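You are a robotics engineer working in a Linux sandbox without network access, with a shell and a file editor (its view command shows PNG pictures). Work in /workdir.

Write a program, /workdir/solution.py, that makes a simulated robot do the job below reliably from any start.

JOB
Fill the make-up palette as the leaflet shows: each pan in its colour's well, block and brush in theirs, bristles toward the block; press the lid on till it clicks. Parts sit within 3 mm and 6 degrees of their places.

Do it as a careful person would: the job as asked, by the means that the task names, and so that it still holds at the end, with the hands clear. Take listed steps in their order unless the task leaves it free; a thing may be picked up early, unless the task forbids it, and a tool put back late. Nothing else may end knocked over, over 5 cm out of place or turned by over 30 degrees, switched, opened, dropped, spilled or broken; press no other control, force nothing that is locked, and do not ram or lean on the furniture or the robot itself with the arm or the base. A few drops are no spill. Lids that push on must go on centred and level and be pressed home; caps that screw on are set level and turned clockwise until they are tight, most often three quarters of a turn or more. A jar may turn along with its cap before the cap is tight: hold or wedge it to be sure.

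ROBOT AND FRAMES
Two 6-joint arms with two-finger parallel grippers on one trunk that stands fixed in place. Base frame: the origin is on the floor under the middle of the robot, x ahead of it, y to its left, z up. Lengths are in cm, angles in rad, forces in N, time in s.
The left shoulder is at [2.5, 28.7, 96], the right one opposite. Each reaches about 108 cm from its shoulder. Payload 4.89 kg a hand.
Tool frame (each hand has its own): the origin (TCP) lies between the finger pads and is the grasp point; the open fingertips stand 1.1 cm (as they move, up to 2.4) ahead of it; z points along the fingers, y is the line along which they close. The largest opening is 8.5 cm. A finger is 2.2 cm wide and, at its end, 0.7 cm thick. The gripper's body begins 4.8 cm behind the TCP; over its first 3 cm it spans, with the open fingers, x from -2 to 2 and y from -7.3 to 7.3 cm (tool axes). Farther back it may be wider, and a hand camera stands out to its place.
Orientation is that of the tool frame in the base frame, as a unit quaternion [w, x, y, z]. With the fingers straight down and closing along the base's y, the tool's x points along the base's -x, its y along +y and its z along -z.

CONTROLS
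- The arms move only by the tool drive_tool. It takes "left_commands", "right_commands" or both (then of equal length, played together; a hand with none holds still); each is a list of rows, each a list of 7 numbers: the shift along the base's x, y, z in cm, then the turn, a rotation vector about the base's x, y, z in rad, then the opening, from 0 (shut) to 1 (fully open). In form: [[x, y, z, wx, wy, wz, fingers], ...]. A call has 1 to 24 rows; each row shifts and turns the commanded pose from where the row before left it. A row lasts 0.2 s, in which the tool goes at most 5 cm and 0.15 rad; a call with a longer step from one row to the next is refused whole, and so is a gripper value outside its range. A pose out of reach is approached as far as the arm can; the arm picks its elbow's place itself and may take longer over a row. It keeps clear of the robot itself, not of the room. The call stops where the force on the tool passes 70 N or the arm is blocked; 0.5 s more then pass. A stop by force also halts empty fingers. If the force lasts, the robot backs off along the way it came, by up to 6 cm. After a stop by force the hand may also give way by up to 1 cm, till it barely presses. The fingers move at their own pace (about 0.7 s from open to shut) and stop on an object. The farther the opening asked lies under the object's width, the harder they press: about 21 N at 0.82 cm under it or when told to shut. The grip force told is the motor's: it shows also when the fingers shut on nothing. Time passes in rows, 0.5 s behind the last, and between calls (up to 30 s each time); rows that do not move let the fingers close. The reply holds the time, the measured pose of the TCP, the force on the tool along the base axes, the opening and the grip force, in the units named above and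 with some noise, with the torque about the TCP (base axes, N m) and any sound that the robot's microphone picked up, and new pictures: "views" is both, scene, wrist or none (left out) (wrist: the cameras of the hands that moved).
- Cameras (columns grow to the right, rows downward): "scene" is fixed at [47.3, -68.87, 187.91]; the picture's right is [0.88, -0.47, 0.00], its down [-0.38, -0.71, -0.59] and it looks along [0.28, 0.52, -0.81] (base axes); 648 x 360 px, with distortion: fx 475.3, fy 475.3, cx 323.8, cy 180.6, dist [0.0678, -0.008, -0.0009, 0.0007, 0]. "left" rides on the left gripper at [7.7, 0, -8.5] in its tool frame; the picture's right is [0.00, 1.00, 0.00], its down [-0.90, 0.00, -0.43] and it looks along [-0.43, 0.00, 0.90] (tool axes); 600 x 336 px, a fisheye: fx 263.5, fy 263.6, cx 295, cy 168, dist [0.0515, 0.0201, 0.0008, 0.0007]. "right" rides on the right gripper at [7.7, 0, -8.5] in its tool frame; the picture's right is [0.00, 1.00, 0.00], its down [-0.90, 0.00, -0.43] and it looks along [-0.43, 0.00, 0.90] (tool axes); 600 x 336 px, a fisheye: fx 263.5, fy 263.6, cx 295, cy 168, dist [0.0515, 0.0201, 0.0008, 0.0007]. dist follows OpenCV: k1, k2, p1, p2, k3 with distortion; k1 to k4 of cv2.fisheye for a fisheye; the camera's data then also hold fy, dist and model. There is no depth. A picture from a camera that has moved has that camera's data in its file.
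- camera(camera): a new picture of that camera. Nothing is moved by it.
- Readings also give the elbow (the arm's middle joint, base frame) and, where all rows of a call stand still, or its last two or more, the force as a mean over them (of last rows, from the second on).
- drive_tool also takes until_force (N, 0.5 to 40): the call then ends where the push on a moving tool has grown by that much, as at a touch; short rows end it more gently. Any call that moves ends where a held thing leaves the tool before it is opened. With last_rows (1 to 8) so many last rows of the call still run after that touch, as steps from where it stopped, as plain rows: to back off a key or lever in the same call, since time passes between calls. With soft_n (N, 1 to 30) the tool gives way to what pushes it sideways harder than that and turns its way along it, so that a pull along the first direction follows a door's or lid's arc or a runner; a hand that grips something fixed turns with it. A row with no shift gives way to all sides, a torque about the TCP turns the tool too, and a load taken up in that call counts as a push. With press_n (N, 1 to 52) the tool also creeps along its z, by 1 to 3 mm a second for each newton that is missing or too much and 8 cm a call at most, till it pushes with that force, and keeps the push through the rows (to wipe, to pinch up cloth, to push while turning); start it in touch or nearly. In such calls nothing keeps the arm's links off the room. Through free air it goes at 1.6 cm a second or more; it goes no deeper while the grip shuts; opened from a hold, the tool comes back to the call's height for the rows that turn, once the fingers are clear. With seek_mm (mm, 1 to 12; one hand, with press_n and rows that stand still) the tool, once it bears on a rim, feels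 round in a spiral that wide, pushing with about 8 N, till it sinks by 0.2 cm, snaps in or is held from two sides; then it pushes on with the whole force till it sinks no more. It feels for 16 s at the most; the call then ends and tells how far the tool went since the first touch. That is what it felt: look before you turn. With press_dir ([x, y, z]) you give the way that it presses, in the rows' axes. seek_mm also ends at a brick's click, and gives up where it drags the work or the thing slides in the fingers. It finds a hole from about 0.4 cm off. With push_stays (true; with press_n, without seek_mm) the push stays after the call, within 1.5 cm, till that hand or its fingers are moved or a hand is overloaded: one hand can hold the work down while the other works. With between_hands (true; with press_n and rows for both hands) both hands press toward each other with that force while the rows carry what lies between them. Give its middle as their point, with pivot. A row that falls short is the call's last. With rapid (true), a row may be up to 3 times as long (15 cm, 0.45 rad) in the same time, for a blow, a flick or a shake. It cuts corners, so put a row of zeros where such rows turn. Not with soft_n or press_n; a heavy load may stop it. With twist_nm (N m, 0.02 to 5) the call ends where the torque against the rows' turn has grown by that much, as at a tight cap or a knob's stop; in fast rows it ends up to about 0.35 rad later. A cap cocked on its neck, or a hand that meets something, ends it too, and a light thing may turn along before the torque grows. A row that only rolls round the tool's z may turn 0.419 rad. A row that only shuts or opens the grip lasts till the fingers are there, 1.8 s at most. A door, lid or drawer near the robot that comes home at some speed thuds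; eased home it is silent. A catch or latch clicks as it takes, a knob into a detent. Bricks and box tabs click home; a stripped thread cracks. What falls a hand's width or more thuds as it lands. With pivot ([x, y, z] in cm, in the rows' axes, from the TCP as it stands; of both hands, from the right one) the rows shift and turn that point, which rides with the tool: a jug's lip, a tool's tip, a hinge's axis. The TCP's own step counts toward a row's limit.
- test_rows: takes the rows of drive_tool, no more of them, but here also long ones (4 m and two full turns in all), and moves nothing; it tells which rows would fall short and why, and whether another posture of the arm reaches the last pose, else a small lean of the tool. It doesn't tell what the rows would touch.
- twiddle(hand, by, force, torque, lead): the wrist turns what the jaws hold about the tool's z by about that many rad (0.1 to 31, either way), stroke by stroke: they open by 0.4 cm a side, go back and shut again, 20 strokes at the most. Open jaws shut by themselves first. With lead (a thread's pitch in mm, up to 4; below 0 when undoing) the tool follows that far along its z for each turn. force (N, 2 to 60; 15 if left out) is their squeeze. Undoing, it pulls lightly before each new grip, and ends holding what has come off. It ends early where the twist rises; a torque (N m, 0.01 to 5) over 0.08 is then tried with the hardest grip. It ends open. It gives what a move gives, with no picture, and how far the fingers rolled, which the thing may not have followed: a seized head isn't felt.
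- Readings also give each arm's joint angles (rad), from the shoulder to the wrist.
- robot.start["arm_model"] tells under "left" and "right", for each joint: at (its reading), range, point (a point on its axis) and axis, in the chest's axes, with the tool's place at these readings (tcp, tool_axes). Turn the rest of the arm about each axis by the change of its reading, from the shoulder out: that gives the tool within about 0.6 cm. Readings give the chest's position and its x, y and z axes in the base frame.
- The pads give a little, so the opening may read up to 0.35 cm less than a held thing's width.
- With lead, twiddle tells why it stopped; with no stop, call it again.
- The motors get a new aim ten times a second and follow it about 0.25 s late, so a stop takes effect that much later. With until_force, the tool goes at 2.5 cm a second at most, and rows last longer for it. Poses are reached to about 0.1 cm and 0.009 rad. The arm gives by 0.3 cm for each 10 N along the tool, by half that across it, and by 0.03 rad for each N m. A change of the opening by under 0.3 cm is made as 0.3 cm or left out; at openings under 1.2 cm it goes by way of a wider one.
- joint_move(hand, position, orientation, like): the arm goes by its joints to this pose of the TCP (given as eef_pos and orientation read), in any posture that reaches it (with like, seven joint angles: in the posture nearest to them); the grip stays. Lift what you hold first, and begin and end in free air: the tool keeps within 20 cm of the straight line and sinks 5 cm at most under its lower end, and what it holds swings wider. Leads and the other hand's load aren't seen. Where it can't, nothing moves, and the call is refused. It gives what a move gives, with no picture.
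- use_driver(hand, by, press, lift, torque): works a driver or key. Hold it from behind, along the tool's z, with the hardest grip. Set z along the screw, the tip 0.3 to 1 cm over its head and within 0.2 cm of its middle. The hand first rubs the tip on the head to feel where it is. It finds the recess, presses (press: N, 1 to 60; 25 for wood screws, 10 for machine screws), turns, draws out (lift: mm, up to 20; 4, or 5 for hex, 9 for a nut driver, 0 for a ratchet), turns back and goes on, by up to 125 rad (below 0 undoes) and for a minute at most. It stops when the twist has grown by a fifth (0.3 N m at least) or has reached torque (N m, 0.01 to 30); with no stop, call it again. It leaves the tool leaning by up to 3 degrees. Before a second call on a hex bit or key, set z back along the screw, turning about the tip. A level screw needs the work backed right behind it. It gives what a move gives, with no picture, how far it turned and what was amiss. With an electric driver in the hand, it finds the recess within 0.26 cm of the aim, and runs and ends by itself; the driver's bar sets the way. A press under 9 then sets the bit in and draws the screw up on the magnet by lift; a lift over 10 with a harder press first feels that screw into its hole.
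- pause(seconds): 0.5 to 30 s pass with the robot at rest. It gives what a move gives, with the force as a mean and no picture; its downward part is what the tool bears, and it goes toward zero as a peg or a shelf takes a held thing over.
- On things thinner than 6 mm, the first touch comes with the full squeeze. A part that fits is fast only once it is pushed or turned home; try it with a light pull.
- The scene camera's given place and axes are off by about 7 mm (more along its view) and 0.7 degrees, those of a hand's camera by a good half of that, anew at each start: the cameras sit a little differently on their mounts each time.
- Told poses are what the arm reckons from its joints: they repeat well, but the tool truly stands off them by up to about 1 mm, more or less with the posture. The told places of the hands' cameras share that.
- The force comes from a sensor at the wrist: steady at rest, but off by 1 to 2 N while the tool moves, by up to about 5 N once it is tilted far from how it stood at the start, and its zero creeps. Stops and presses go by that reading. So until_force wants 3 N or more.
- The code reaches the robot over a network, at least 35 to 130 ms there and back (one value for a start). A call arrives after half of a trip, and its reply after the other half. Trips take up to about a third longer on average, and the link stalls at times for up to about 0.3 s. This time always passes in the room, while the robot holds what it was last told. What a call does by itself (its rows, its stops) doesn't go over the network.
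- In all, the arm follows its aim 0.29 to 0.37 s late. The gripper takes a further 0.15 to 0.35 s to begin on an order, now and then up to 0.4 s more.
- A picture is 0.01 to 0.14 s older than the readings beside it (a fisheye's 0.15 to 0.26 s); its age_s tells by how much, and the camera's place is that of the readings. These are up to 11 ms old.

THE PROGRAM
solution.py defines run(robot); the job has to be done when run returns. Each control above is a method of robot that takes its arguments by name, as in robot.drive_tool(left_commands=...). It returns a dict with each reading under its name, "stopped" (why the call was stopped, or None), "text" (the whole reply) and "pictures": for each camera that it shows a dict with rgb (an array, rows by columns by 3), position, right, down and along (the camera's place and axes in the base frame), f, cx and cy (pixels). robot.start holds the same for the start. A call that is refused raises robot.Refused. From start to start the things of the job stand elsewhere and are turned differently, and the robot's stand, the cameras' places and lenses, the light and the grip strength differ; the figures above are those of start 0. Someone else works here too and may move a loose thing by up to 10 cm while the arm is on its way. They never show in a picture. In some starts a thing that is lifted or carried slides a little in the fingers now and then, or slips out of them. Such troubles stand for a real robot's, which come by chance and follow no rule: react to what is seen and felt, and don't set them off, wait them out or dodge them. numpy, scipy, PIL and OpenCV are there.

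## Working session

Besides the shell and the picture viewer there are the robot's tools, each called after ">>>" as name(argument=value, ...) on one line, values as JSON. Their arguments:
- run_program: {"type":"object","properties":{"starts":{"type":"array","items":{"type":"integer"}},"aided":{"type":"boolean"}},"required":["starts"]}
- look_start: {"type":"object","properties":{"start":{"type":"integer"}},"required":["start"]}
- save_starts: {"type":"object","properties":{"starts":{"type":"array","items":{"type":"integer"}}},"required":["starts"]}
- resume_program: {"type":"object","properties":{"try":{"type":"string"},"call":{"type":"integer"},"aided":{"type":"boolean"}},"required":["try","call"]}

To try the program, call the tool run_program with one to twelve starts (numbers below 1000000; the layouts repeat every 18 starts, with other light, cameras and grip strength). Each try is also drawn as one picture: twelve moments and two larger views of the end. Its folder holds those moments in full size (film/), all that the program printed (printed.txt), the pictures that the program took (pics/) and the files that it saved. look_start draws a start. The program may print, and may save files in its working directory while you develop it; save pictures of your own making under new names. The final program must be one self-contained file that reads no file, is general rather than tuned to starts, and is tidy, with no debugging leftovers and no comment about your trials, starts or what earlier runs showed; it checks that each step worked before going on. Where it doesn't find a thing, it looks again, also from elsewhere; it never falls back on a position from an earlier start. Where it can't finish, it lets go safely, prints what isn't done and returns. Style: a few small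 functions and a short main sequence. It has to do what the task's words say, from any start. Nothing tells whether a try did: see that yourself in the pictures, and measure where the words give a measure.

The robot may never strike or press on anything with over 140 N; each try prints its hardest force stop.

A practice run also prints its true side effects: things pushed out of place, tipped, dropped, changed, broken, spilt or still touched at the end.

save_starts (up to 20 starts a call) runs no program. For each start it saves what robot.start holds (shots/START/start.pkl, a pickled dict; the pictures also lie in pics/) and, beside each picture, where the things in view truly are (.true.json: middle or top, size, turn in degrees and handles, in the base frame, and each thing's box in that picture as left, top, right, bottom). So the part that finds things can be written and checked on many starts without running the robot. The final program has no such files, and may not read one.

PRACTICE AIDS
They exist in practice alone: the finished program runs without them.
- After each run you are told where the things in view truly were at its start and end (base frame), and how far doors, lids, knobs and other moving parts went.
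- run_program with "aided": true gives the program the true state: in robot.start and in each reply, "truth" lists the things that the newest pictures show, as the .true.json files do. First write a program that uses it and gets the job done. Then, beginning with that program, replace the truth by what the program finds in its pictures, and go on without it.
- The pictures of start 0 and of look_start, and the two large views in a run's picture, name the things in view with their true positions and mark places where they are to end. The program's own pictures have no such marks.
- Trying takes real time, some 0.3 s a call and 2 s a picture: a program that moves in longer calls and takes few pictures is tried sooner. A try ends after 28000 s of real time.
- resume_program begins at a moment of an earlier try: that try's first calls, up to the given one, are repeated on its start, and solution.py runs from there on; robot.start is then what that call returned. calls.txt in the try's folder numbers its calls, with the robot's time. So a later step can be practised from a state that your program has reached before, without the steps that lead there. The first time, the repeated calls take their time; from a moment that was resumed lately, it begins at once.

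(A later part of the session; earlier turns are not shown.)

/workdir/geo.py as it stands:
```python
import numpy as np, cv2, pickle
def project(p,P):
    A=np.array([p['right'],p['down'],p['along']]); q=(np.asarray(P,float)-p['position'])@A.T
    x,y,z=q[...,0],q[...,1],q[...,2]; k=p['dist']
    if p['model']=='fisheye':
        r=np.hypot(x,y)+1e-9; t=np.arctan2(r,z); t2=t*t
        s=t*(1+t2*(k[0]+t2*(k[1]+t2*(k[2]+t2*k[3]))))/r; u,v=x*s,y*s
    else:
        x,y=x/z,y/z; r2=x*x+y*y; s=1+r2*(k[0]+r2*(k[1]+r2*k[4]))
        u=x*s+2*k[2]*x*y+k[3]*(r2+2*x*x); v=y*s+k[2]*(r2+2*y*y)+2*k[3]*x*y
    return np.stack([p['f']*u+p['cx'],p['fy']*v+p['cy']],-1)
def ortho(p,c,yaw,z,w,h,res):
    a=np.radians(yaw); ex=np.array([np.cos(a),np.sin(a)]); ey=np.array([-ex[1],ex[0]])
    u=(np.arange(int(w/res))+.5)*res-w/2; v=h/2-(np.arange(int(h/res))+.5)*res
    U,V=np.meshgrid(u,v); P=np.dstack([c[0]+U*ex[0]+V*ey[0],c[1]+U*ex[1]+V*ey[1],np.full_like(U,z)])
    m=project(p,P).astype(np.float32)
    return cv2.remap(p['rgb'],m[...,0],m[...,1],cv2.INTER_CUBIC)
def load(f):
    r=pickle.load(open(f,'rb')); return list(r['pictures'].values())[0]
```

```bash
cd /workdir; cut -c1-260 runs/004_start7/printed.txt | head -60; python3 -c "
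import cv2,numpy as np
from geo import *
ims=[cv2.rotate(load(f'runs/004_start7/{n}.pkl')['rgb'],cv2.ROTATE_180) for n in ['L0','L1','L2','L4','L5','L8','G33','G0']]
cv2.imwrite('tmp/a.png',np.vstack([np.hstack(ims[i*2:i*2+2]) for i in range(4)])[:,:,::-1])
"
```

```text
move left [88.4 14.6 86. ] err [ 0.   -0.08  0.01] rot [ 0.002  0.004 -0.002] t 3.1 F [-0.1, -0.7, 0.4] gap 8.51 None
move left [91.4 14.6 82. ] err [ 0.06  0.08 -0.01] rot [ 0.     0.002 -0.002] t 4.2 F [0.0, -0.2, -0.2] gap 8.51 None
move left [91.4 17.6 82. ] err [ 0.01  0.02 -0.07] rot [ 0.003 -0.003  0.004] t 6.2 F [0.2, -0.7, 0.2] gap 8.51 None
move left [91.4 11.6 82. ] err [-0.05 -0.03  0.01] rot [-0.001 -0.002 -0.002] t 9.1 F [-0.1, -0.3, -0.9] gap 8.51 None
move left [88.4 17.6 83. ] err [ 0.08 -0.06  0.09] rot [-0.004 -0.004  0.001] t 13.2 F [0.2, -0.8, -0.1] gap 8.51 None
move left [88.4 11.6 83. ] err [0.09 3.51 0.08] rot [-0.005 -0.011 -1.811] t 16.2 F [0.5, -0.6, -0.3] gap 8.51 None
move left [92.4 14.6 80. ] err [ 0.15  0.13 -0.06] rot [-0.002  0.001 -0.002] t 21.1 F [0.7, -0.4, 0.5] gap 8.51 None
move left [88.4 14.6 92. ] err [ 0.64  0.   -2.28] rot [-0.    -0.134 -0.002] t 23.1 F [-0.6, -1.1, -0.7] gap 8.51 None
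move left [88.4 14.6 84. ] err [0.02 0.08 1.83] rot [0.202 0.034 0.849] t 26.9 F [0.1, 0.3, -0.6] gap 8.51 None
move left [88.4 14.6 85. ] err [-0.03 -0.06 -0.05] rot [-0.002  0.001 -0.002] t 28.7 F [0.8, -0.4, 0.2] gap 8.51 None
move left [88.4 14.6 82. ] err [-0.01  0.04 -0.11] rot [ 0.     0.008 -0.002] t 31.4 F [0.6, -0.4, 0.5] gap 8.51 None
[88.39, 14.64, 81.92] [-0.003, 0.002, 1.0, 0.0]
[88.44, 14.67, 81.95] [-0.004, 0.002, 1.0, 0.0]
[88.44, 14.65, 81.97] [-0.003, 0.002, 1.0, 0.0]
[88.44, 14.65, 81.96] [-0.003, 0.002, 1.0, 0.0]
[88.57, 14.66, 81.96] [-0.003, 0.002, 1.0, 0.0]
[88.57, 14.66, 81.97] [-0.003, 0.002, 1.0, 0.0]
[88.57, 14.66, 81.97] [-0.003, 0.002, 1.0, 0.0]
[88.57, 14.66, 81.97] [-0.003, 0.002, 1.0, 0.0]
[88.57, 14.66, 81.97] [-0.004, 0.002, 1.0, 0.0]
[88.57, 14.66, 81.97] [-0.004, 0.002, 1.0, 0.0]
[88.57, 14.66, 81.97] [-0.003, 0.002, 1.0, 0.0]
[88.43, 14.66, 81.96] [-0.003, 0.002, 1.0, 0.0]
[88.43, 14.66, 81.95] [-0.003, 0.002, 1.0, 0.0]
[88.43, 14.66, 81.95] [-0.003, 0.002, 1.0, 0.0]
[88.43, 14.66, 81.95] [-0.003, 0.002, 1.0, 0.0]
move left [88.4 14.6 82. ] err [-0.03  0.01  0.05] rot [0.006 0.    0.006] t 45.5 F [0.1, -0.1, 0.2] gap 8.51 None
move left [88.4 14.6 82. ] err [-0.03 -0.01  0.  ] rot [-0.008 -0.002 -0.004] t 48.5 F [-0.5, -0.3, -0.3] gap 4.74 None
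move left [88.4 14.6 82. ] err [-0.02 -0.02 -0.02] rot [ 0.006 -0.002  0.004] t 51.5 F [-0.3, -1.0, 0.3] gap 3.85 None
move left [88.4 14.6 82. ] err [ 0.02  0.03 -0.02] rot [-0.002  0.006 -0.004] t 54.6 F [-0.5, -0.5, 0.4] gap 2.85 None
move left [88.4 14.6 82. ] err [ 0.01  0.04 -0.02] rot [-0.002 -0.004  0.004] t 57.6 F [-0.5, 0.0, 0.5] gap 0.0 None
move left [88 52 82] err [-0.04 -0.01  0.03] rot [-0.004 -0.004  0.004] t 61.9 F [-0.3, -0.6, 0.7] gap 0.0 None
move left [88 59 77] err [ 0.04 -0.06  0.02] rot [ 0.004  0.002 -0.006] t 64.0 F [-0.3, 0.0, 0.2] gap 0.0 None
TOUCH [88, 59] [88.07, 58.96, 76.37] [0.1, 0.4, 1.0] stopped in row 9 (left hand): the force on the tool changed by as much as was asked; the commanded pose now lies on the row's line, as far along as the tool got 0.0
   rest [88.07, 58.96, 76.37] [0.0, 0.3, 0.6]
move left [88 59 78] err [-0.03  0.04 -0.05] rot [-0.006  0.002  0.002] t 68.4 F [-0.3, 0.1, -0.1] gap 0.0 None
move left [88 59 77] err [-0.02  0.02  0.07] rot [ 0.    -0.004  0.002] t 70.6 F [0.0, -0.6, 1.1] gap 2.81 None
TOUCH [88, 59] [87.97, 59.02, 76.36] [0.2, -0.8, 0.8] stopped in row 11 (left hand): the force on the tool changed by as much as was asked; the commanded pose now lies on the row's line, as far along as the tool got 2.81
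   rest [87.97, 59.02, 76.36] [0.0, -0.5, 0.3]
move left [88 59 78] err [ 0.03 -0.05 -0.05] rot [0.006 0.002 0.002] t 75.4 F [-0.4, -0.3, -0.5] gap 2.81 None
move left [88 59 77] err [ 0.02 -0.05  0.  ] rot [-0.004  0.     0.004] t 77.6 F [-0.2, -0.4, 0.7] gap 4.29 None
TOUCH [88, 59] [88.01, 58.96, 76.19] [0.2, -0.5, 1.3] stopped in row 10 (left hand): the force on the tool changed by as much as was asked; the commanded pose now lies on the row's line, as far along as the tool got 4.29
   rest [88.02, 58.97, 76.19] [0.0, -0.1, 1.0]
move left [88 59 78] err [-0.09  0.05  0.  ] rot [-0.004  0.     0.004] t 82.1 F [0.4, -0.4, -0.4] gap 4.29 None
move left [88 59 77] err [ 0.02 -0.06 -0.02] rot [0.002 0.006 0.004] t 84.5 F [-0.5, -0.4, 0.5] gap 8.51 None
TOUCH [88, 59] [88.01, 58.97, 75.05] [-0.5, 0.1, 1.1] stopped in row 22 (left hand): the force on the tool changed by as much as was asked; the commanded pose now lies on the row's line, as far along as the tool got 8.51
   rest [88.02, 58.96, 75.06] [-0.3, -0.1, 1.1]
move left [88 59 78] err [ 0.08  0.05 -0.06] rot [0.002 0.004 0.004] t 91.4 F [0.1, 0.4, 0.3] gap 8.51 None
move left [88 59 84] err [-0.07 -0.03  0.08] rot [-0.004 -0.006 -0.006] t 93.1 F [-0.3, -0.4, 0.3] gap 0.0 None
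move left [88.4 14.6 84. ] err [ 0.01 -0.06 -0.03] rot [0.002 0.002 0.004] t 96.2 F [0.4, 0.1, 0.3] gap 0.0 None
move left [86.3 17.4 78.2] err [0.02 0.04 0.03] rot [-0.002  0.     0.004] t 97.2 F [0.0, -0.1, 0.1] gap 0.0 None
TOUCH [np.float64(86.30000000000001), np.float64(17.4)] [86.31, 17.43, 77.6] [-0.4, -0.1, 1.4] stopped in row 9 (left hand): the force on the tool changed by as much as was asked; the commanded pose now lies on the row's line, as far along as the tool got 0.0
   rest [86.31, 17.43, 77.6] [0.2, -0.6, 0.3]
move left [86.3 17.4 79.2] err [ 0.01  0.03 -0.02] rot [ 0.     0.002 -0.006] t 101.5 F [0.2, -0.1, -0.8] gap 0.0 None
move left [70 40 95] err [0.   0.02 0.01] rot [-0.004 -0.006  0.   ] t 104.0 F [0.1, -0.3, -0.5] gap 8.51 None
move right [80  0 95] err [-0.04  0.05 -0.06] rot [-0.002  0.002  0.   ] t 106.7 F [-0.1, -0.1, -0.2] gap 8.51 None
move right [88.4 14.6 86. ] err [-4.04 -6.97  4.24] rot [ 0.004  0.081 -0.002] t 108.0 F [-0.3, 0.0, 0.0] gap 8.51 None
move right [91.4 14.6 82. ] err [-6.67 -6.54  7.48] rot [ 0.004  0.146 -0.001] t 108.9 F [-0.1, 0.2, -0.3] gap 8.51 None
move right [91.4 17.6 82. ] err [-6.27 -8.9   6.85] rot [-0.037  0.122 -0.642] t 109.9 F [0.1, 0.1, -0.3] gap 8.51 None
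move right [91.4 11.6 82. ] err [-5.89 -2.68  6.26] rot [0.079 0.185 0.692] t 110.8 F [0.3, 0.2, 0.1] gap 8.51 None
```

View /workdir/tmp/a.png

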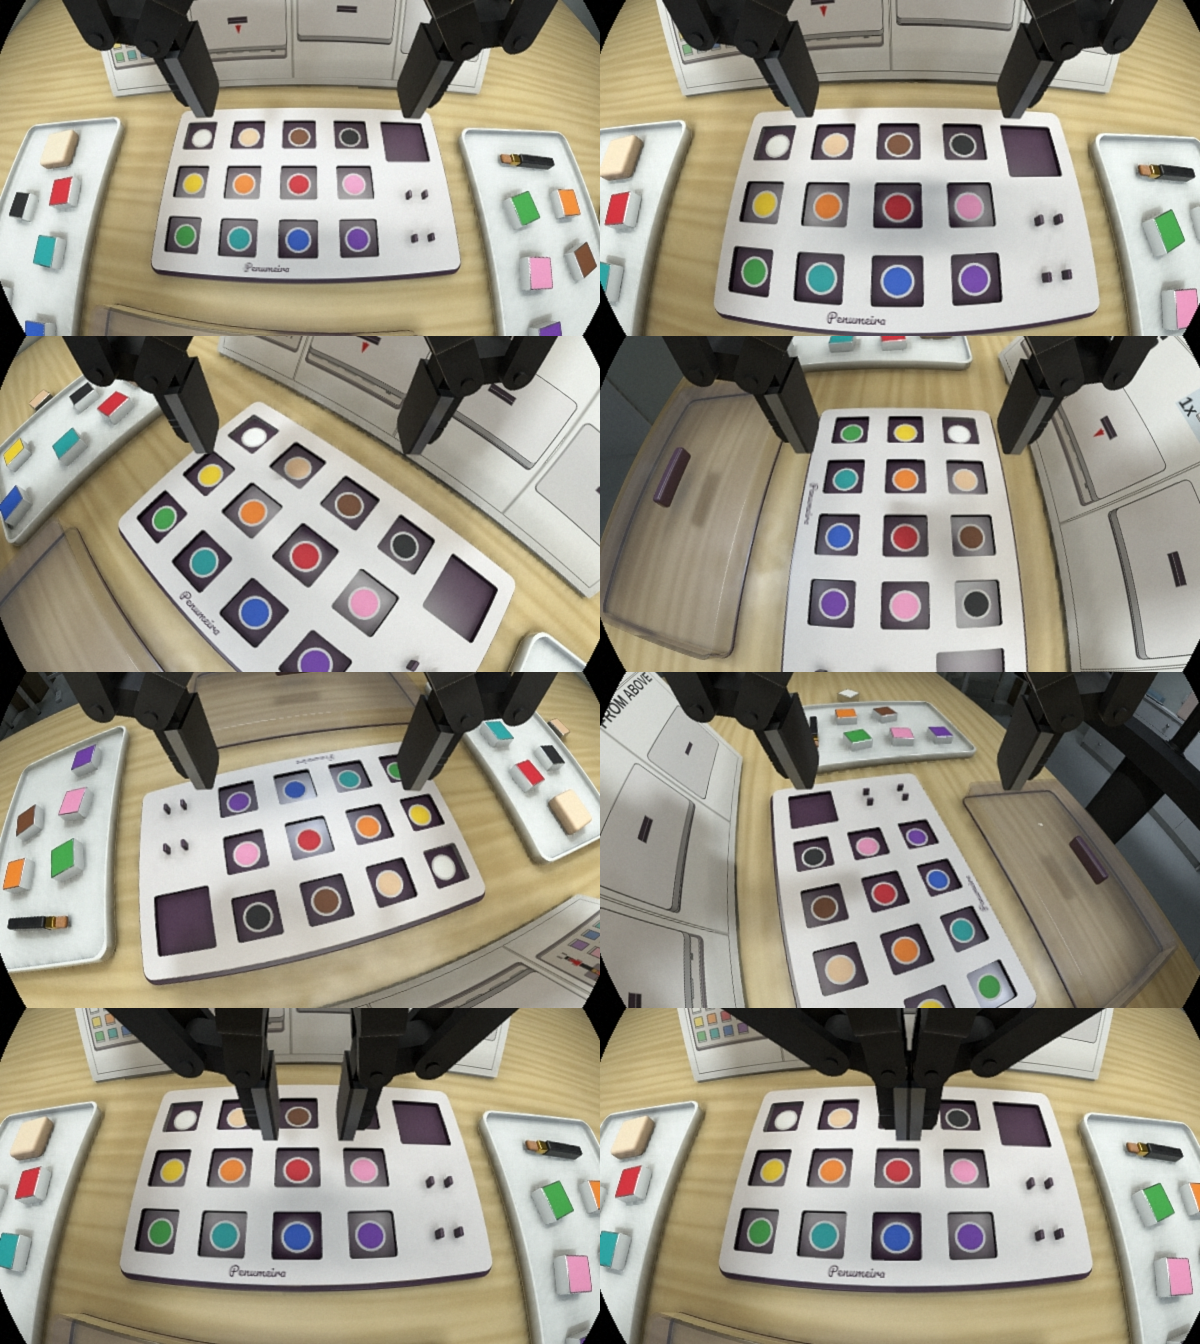

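View /workdir/runs/004_start7/film.png

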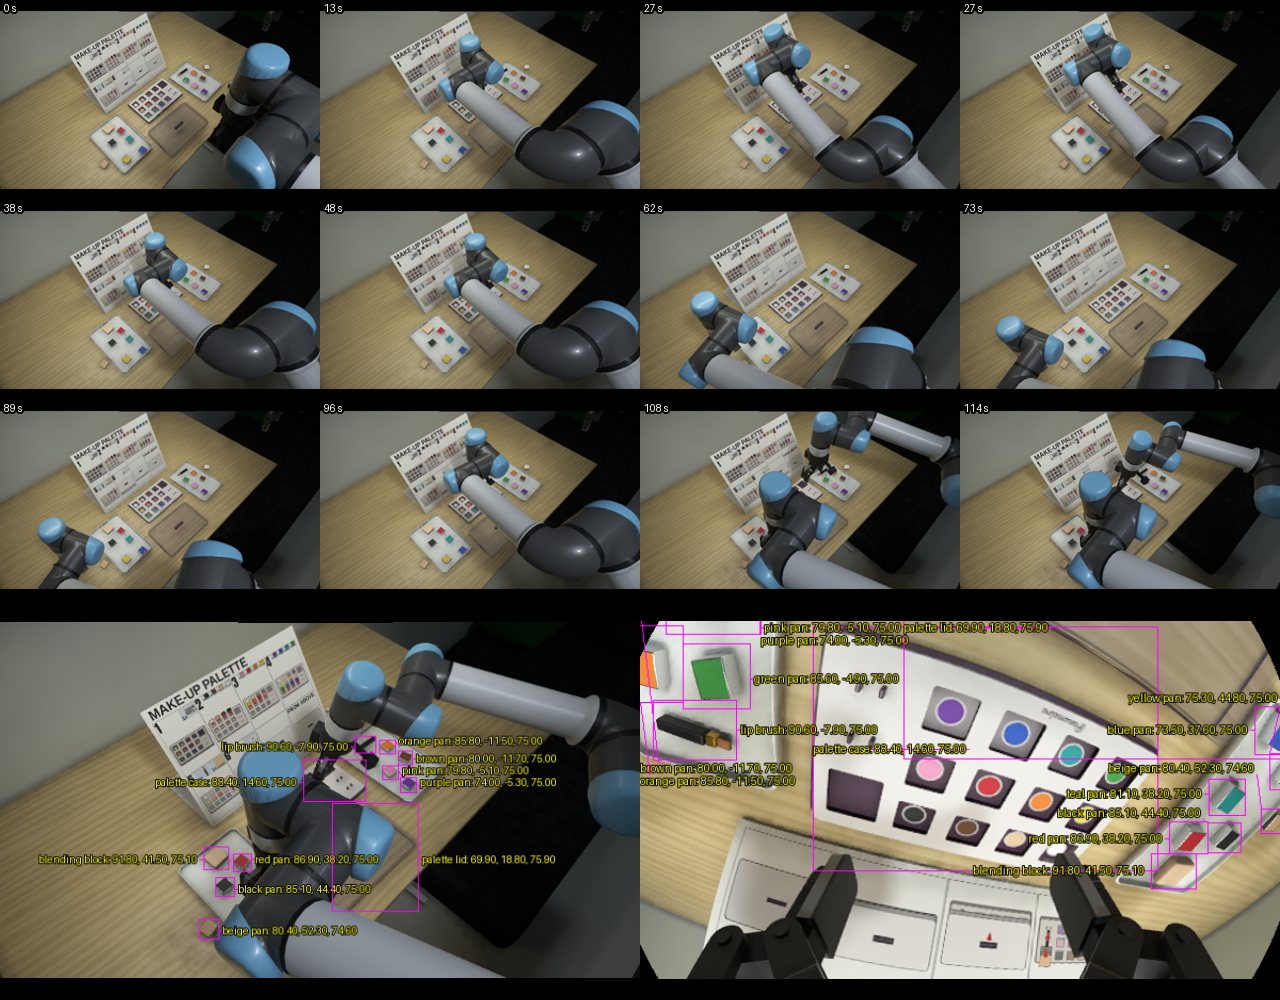

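```bash
cd /workdir; cat > cal0.py <<'EOF'
from geo import *
from scipy.optimize import least_squares
from scipy.spatial.transform import Rotation as Rot
from scipy.ndimage import map_coordinates, gaussian_filter1d
def corrected(p,d):
    A=np.array([p['right'],p['down'],p['along']]); q=dict(p)
    q['position']=p['position']+d[:3]@A
    B=Rot.from_rotvec(d[3:]).as_matrix()@A
    q['right'],q['down'],q['along']=B
    return q
def model(g):
    x0,px,y0,py,w,bx,by,bw,ox,oy=g
    sq=[(x0+i*px,y0+j*py,w/2,w/2) for i in range(4) for j in (-1,0,1)]+[(bx,by,bw/2,bw/2)]
    P=[];N=[]
    for cx,cy,a,b in sq:
        for t in np.linspace(-.7,.7,5):
            for s in (-1,1):
                P+= [(cx+s*a,cy+t*b),(cx+t*a,cy+s*b)]; N+=[(s,0),(0,s)]
    for t in np.linspace(-.85,.85,25):
        for s in (-1,1):
            P+= [(s*ox,t*oy),(t*ox,s*oy)]; N+=[(-s,0),(0,-s)]
    return np.array(P),np.array(N,float)
def world(P,c,z=None):
    a=c[2];R=np.array([[np.cos(a),-np.sin(a)],[np.sin(a),np.cos(a)]])
    return np.c_[P@R.T+c[:2],np.full(len(P),c[3])]
def run(files,c0):
    views=[load(f) for f in files]
    g=np.array([-9.5,4.4,0,4.4,2.9,8.6,3.7,4.1,11.9,7.3]); c=np.array([c0[0],c0[1],np.radians(c0[2]),75.2]); d=np.zeros(6)
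    for it,rng in enumerate([.6,.5,.3,.2,.15,.15]):
        obs=[]
        P,N=model(g)
        for p in views:
            q=corrected(p,d); gray=p['rgb'].astype(np.float32).mean(2)
            ts=np.linspace(-rng-.1,rng+.1,61)
            S=np.stack([project(q,world(P+t*N,c)) for t in ts],1)
            I=map_coordinates(gray,[S[...,1],S[...,0]],order=3,cval=0)
            G=np.gradient(gaussian_filter1d(I,1.0,axis=1),axis=1)/(ts[1]-ts[0]); G[:,np.abs(ts)>rng]=0
            k=G.argmax(1).clip(1,59); i=np.arange(len(k))
            a,b,e=G[i,k-1],G[i,k],G[i,k+1]; t=ts[k]+(ts[1]-ts[0])*.5*(a-e)/np.minimum(a-2*b+e,-1e-6)
            ok=(b>150)&(S[:,30,0]>10)&(S[:,30,0]<590)&(S[:,30,1]>5)&(S[:,30,1]<330)&(np.abs(t)<rng*.9)
            uv=project(q,world(P+t[:,None]*N,c)); tg=project(q,world(P+t[:,None]*N+.01*N[:,::-1]*[1,-1],c))-uv
            n=tg[:,::-1]*[1,-1]; n/=np.linalg.norm(n,axis=1)[:,None]
            obs.append((ok,uv,n))
        def res(x):
            P,N=model(x[:10]); W=world(P,x[10:14])
            return np.concatenate([((project(corrected(p,x[14:]),W)-uv)*n).sum(1)[ok] for p,(ok,uv,n) in zip(views,obs)]+[[100*(x[13]-75.2)] if FIXZ else [0]])
        r=least_squares(res,np.r_[g,c,d],loss='cauchy',f_scale=.5 if it>1 else 2); g,c,d=r.x[:10],r.x[10:14],r.x[14:]
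    print('g',g.round(3),'\nc',c[:2].round(3),np.degrees(c[2]).round(2),c[3].round(3),'d',d[:3].round(3),np.degrees(d[3:]).round(2),'med',np.median(np.abs(r.fun)),len(r.fun))
    return g,c,d
if __name__=='__main__':
  for FIXZ in (0,1):
    run([f'runs/004_start7/L{k}.pkl' for k in range(9)],(88.4,14.6,-90))
    run([f'runs/004_start7/R{k}.pkl' for k in range(6)],(88.4,14.6,-90))
    run([f'runs/002_start0/a{k}.pkl' for k in range(0,7)],(94.5,7.4,-91))
EOF
python3 cal0.py
```

```text
g [-9.4470e+00  4.4250e+00  3.0000e-03  4.4240e+00  2.8650e+00  8.6550e+00
  3.8180e+00  4.0610e+00  1.1841e+01  7.2650e+00] 
c [88.359 14.691] -89.41 75.127 d [ 0.092 -0.255  0.279] [ 0.26 -0.31  0.63] med 0.29669285429165465 2796
g [-9.219  4.316  0.018  4.308  2.785  8.425  3.73   3.955 11.58   7.06 ] 
c [88.255 14.671] -89.79 75.842 d [0.14  0.07  0.239] [-0.01 -0.31 -0.23] med 0.17130231115802202 2143
g [-9.4830e+00  4.4420e+00 -5.0000e-03  4.4310e+00  2.8570e+00  8.6820e+00
  3.8360e+00  4.0380e+00  1.1915e+01  7.2860e+00] 
c [94.771  2.085] -90.98 75.165 d [-5.357  0.196 -0.025] [ 0.   -0.38 -0.3 ] med 0.22897879433119367 1809
g [-9.4470e+00  4.4240e+00  3.0000e-03  4.4240e+00  2.8650e+00  8.6540e+00
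  3.8170e+00  4.0610e+00  1.1841e+01  7.2640e+00] 
c [88.359 14.691] -89.41 75.13 d [ 0.093 -0.252  0.278] [ 0.25 -0.3   0.63] med 0.2964107959852703 2795
g [-9.288  4.351  0.014  4.349  2.809  8.495  3.753  3.99  11.67   7.128] 
c [88.296 14.728] -90.13 75.202 d [ 0.214 -0.357  0.599] [ 0.2  -0.13 -0.52] med 0.1836235107155294 2145
g [-9.4810e+00  4.4410e+00 -6.0000e-03  4.4300e+00  2.8570e+00  8.6820e+00
  3.8350e+00  4.0380e+00  1.1913e+01  7.2860e+00] 
c [94.789  2.547] -90.99 75.199 d [-4.895  0.226 -0.038] [ 0.02 -0.38 -0.3 ] med 0.23078599099493355 1808
```

```bash
cd /workdir; cat > lib1.py <<'EOF'
import numpy as np, pickle, cv2
from scipy.spatial.transform import Rotation as Rot
np.set_printoptions(suppress=True,linewidth=200)
DOWN=np.array([[-1.,0,0],[0,1,0],[0,0,-1]])
def quat_R(q): return Rot.from_quat([q[1],q[2],q[3],q[0]]).as_matrix()
def toolR(yaw,tilt):
    return Rot.from_euler('z',yaw,degrees=True).as_matrix()@Rot.from_euler('y',-tilt,degrees=True).as_matrix()@DOWN
class Bot:
    def __init__(s,robot):
        s.r=robot; s.last=robot.start; s.grip={'left':1.0,'right':1.0}
        s.cmd={h:s.pose(h) for h in ('left','right')}
    def pose(s,h): return np.array(s.last[h+'_eef_pos']),quat_R(s.last[h+'_orientation'])
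    def move(s,h,p,R=None,g=None,step=4.0,tail=0,quiet=False,**kw):
        p0,R0=s.cmd[h]; p=np.array(p,float)
        if R is None: R=R0
        if g is not None: s.grip[h]=g
        d=np.array(p)-p0; w=Rot.from_matrix(R@R0.T).as_rotvec()
        n=int(max(1,np.ceil(np.linalg.norm(d)/step),np.ceil(np.linalg.norm(w)/0.14)))
        rows=[[*map(float,d/n),*map(float,w/n),s.grip[h]]]*n+[[0,0,0,0,0,0,s.grip[h]]]*tail
        while rows:
            s.last=s.r.drive_tool(**{h+'_commands':rows[:24]},**kw); rows=rows[24:]
            if s.last['stopped']: break
        p1,R1=s.pose(h)
        s.cmd[h]=(p,R) if not s.last['stopped'] else (p1,R)
        extra=[f'{k}={v}' for k,v in s.last.items() if not k.startswith(('left','right','chest')) and k not in('text','truth','pictures','stopped','time_s')]
        if not quiet: print('move',h,np.round(p,2),'err',np.round(p1-p,2),'rot',np.round(Rot.from_matrix(R1@R.T).as_rotvec(),3),'t',s.last['time_s'],'F',s.last[h+'_contact_force'],'T',s.last[h+'_torque'],'gap',s.last[h+'_finger_gap'],s.last[h+'_finger_force'],(s.last['stopped'] or '')[:60],extra)
        return s.last
    def snap(s,c,name):
        r=s.r.camera(camera=c)
        pickle.dump((r,{k:v for k,v in s.last.items() if k!='pictures'}),open(f'{name}.pkl','wb'))
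        return r
EOF
sed -i 's/r=pickle.load(open(f,.rb.)); return/r=pickle.load(open(f,"rb")); r=r[0] if isinstance(r,tuple) else r; return/' geo.py
cat lib1.py > solution.py; cat >> solution.py <<'EOF'
def run(robot):
    b=Bot(robot); h='left'
    T={t['name']:t for t in robot.start['truth']}
    R=toolR(0,0)
    b.move(h,[88,15,84],R)
    for i in range(4):
        b.move(h,[88,15,84],R,quiet=True); b.move(h,[88,15,82.5],R,step=0.5)
    b.move(h,[88,15,82.5],R,tail=5)
    for i in range(6):
        b.move(h,[88+.02*i,15+.02*i,84],R,quiet=True); b.move(h,[88+.02*i,15+.02*i,82.5],R,step=0.5)
    for i in range(8):
        b.move(h,[88.1,15.1,82.4-.1*i],R)
    c=np.array([88.36,14.69]); a=np.radians(-89.6); Rc=np.array([[np.cos(a),-np.sin(a)],[np.sin(a),np.cos(a)]])
    for n,(i,j),off in [('teal',(1,-1),(0,0)),('red',(2,0),(0.1,0)),('yellow',(0,0),(0,0.12)),('blue',(2,-1),(0.2,0)),('black',(3,1),(0,0.22)),('beige',(1,1),(.15,.15))]:
        t=T[n+' pan']; p=np.array(t['centre']); yaw=(t['yaw']+45)%90-45; z0=t['foot_top_z'][0]
        print('=====',n,off)
        R=toolR(yaw,0)
        b.move(h,[p[0],p[1],82],R,g=0.5)
        b.move(h,[p[0],p[1],z0+.65+2.36],R,step=2,tail=1); b.snap(h,n+'0')
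        b.move(h,b.cmd[h][0],g=0,tail=3)
        b.move(h,[p[0],p[1],82],R,tail=1); b.snap(h,n+'1')
        w=c+Rc@[-9.4+4.4*i,4.4*j]+off
        R=toolR(0.4,0)
        b.move(h,[*w,82],R)
        b.move(h,[*w,75.2+.65+2.36+.3],R,step=2,tail=1); b.snap(h,n+'2')
        b.move(h,[*w,75.2+.65+2.36-1.0],R,step=.1,until_force=4)
        r=robot.pause(seconds=.5); print(r['left_eef_pos'],r['left_contact_force'],[t for t in r['truth'] if t['name'] in (n+' pan','palette case')])
        b.move(h,b.cmd[h][0]-[0,0,.6],R,step=.1,until_force=12)
        b.snap(h,n+'3')
        b.move(h,b.cmd[h][0],g=0.42,tail=3)
        b.move(h,[*w,82],R,tail=1); r=b.snap(h,n+'4')
        print([t for t in r['truth'] if t['name'] in (n+' pan','palette case')])
EOF
```

```text
(no output)
```

>>> run_program(starts=[7], aided=true)

```text
start 7: the program ran to its end; ended at 157 s after 126 calls; force stops 0; side effects: none; picture: runs/005_start7/film.png
truly, at the start (base frame, cm): palette case middle [88.4, 14.6, 75.0], turned -90.0 degrees; white pan middle [83.7, -20.2, 74.6], turned -47.0 degrees; beige pan middle [80.4, 52.3, 74.6], turned -169.0 degrees; brown pan middle [80.0, -11.7, 75.0], turned -74.0 degrees; black pan middle [85.1, 44.4, 75.0], turned -1.0 degrees; yellow pan middle [75.3, 44.8, 75.0], turned -87.0 degrees; orange pan middle [85.8, -11.5, 75.0], turned -92.0 degrees; red pan middle [86.9, 38.2, 75.0], turned -81.0 degrees; pink pan middle [79.8, -5.1, 75.0], turned -98.0 degrees; green pan middle [85.6, -4.9, 75.0], turned -77.0 degrees; teal pan middle [81.1, 38.2, 75.0], turned -89.0 degrees; blue pan middle [73.5, 37.6, 75.0], turned -83.0 degrees; purple pan middle [74.0, -5.3, 75.0], turned -89.0 degrees; blending block middle [91.8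, 41.5, 75.1], turned -84.0 degrees; lip brush middle [90.6, -7.9, 75.0], turned -4.0 degrees; palette lid middle [69.9, 18.8, 75.9], turned -92.0 degrees
truly, at the end (base frame, cm): palette case middle [88.5, 14.8, 75.0], turned -89.0 degrees; white pan middle [83.7, -20.2, 74.6], turned -47.0 degrees; beige pan middle [80.4, 52.1, 74.6], turned -169.0 degrees; brown pan middle [80.0, -11.7, 75.0], turned -74.0 degrees; black pan middle [92.9, 11.1, 75.6], turned 2.0 degrees; yellow pan middle [88.3, 24.3, 75.6], turned -89.0 degrees; orange pan middle [85.8, -11.5, 75.0], turned -92.0 degrees; red pan middle [88.5, 15.4, 75.4], turned -89.0 degrees; pink pan middle [79.8, -5.1, 75.0], turned -98.0 degrees; green pan middle [85.6, -4.9, 75.0], turned -77.0 degrees; teal pan middle [84.0, 19.8, 75.4], turned -89.0 degrees; blue pan middle [84.0, 15.4, 75.4], turned -89.0 degrees; purple pan middle [74.0, -5.3, 75.0], turned -89.0 degrees; blending block middle [91.7, 42.3, 75.1], turned -85.0 degrees; lip brush middle [90.6, -7.9, 75.0], turned -4.0 degrees; palette lid middle [69.9, 18.8, 75.9], turned -92.0 degrees
0  []
[{'name': 'palette case', 'centre': [88.4, 14.6, 75.0], 'size': [24.4, 15.2, 2.0], 'yaw': -90.0, 'tilt': 0, 'foot_top_z': [74.0, 76.0]}, {'name': 'black pan', 'centre': [92.9, 11.0, 75.7], 'size': [2.8, 2.8, 1.3], 'yaw': 1.0, 'tilt': 12, 'foot_top_z': [74.7, 76.6]}]
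===== beige (0.15, 0.15)
move left [80.4 52.3 82. ] err [-0.07 -0.01 -0.01] rot [-0.006  0.003  0.   ] t 135.2 F [0.2, -0.2, 0.2] T [0.03, 0.01, 0.0] gap 4.29 0.1  []
move left [80.4  52.3  77.01] err [-0.03 -0.01  0.32] rot [-0.01   0.001 -0.002] t 136.7 F [-2.9, 0.0, 9.0] T [-0.3, 0.0, -0.03] gap 4.33 1.3  []
move left [80.4  52.3  77.01] err [0.02 0.04 0.63] rot [-0.004 -0.     0.004] t 139.0 F [-3.4, -0.3, 14.7] T [0.05, 0.1, 0.02] gap 0.0 20.9  []
move left [80.4 52.3 82. ] err [-0.07 -0.02 -0.06] rot [-0.006 -0.001  0.004] t 140.0 F [-0.5, -0.5, 0.1] T [0.06, -0.07, -0.02] gap 0.0 22.4 stopped in row 3 (left hand): the held thing left the tool;  ['stopped in row 3 (left hand)=the held thing left the tool; the commanded pose is now the measured one']
move left [92.87 19.87 82.  ] err [-0.1  -0.11  0.06] rot [-0.006  0.002  0.003] t 142.5 F [-0.3, 0.1, -0.1] T [-0.02, -0.05, 0.0] gap 0.0 22.3  []
move left [92.87 19.87 78.51] err [-0.07 -0.    0.05] rot [-0.006 -0.     0.003] t 143.8 F [-0.4, -0.5, 0.3] T [0.08, -0.06, 0.0] gap 0.0 22.6  []
move left [92.87 19.87 77.21] err [-0.03 -0.04  0.05] rot [-0.006 -0.     0.003] t 147.1 F [0.5, -0.8, 1.0] T [0.11, 0.07, 0.01] gap 0.0 22.5  []
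[92.84, 19.83, 77.27] [0.2, -0.7, 1.2] [{'name': 'palette case', 'centre': [88.4, 14.6, 75.0], 'size': [24.4, 15.2, 2.0], 'yaw': -90.0, 'tilt': 0, 'foot_top_z': [74.0, 76.0]}, {'name': 'beige pan', 'centre': [80.4, 52.1, 74.6], 'size': [2.8, 2.8, 1.3], 'yaw': -169.0, 'tilt': 0, 'foot_top_z': [74.0, 75.3]}]
move left [92.87 19.87 76.61] err [-0.01 -0.02  0.48] rot [-0.006 -0.     0.003] t 150.1 F [-1.7, -0.2, 8.1] T [0.12, 0.07, -0.01] gap 0.0 21.5  []
move left [92.87 19.87 76.61] err [ 0.03 -0.03  0.8 ] rot [-0.006 -0.004  0.003] t 154.8 F [-0.2, -0.7, 3.7] T [0.0, 0.08, -0.01] gap 3.29 0.0  []
move left [92.87 19.87 82.  ] err [-0.03 -0.    0.09] rot [-0.006 -0.004  0.003] t 156.9 F [0.6, 0.3, -0.4] T [-0.02, 0.07, -0.02] gap 3.59 0.1  []
[{'name': 'palette case', 'centre': [88.5, 14.8, 75.0], 'size': [24.4, 15.2, 2.0], 'yaw': -89.0, 'tilt': 0, 'foot_top_z': [74.0, 76.0]}, {'name': 'beige pan', 'centre': [80.4, 52.1, 74.6], 'size': [2.8, 2.8, 1.3], 'yaw': -169.0, 'tilt': 0, 'foot_top_z': [74.0, 75.3]}]
```

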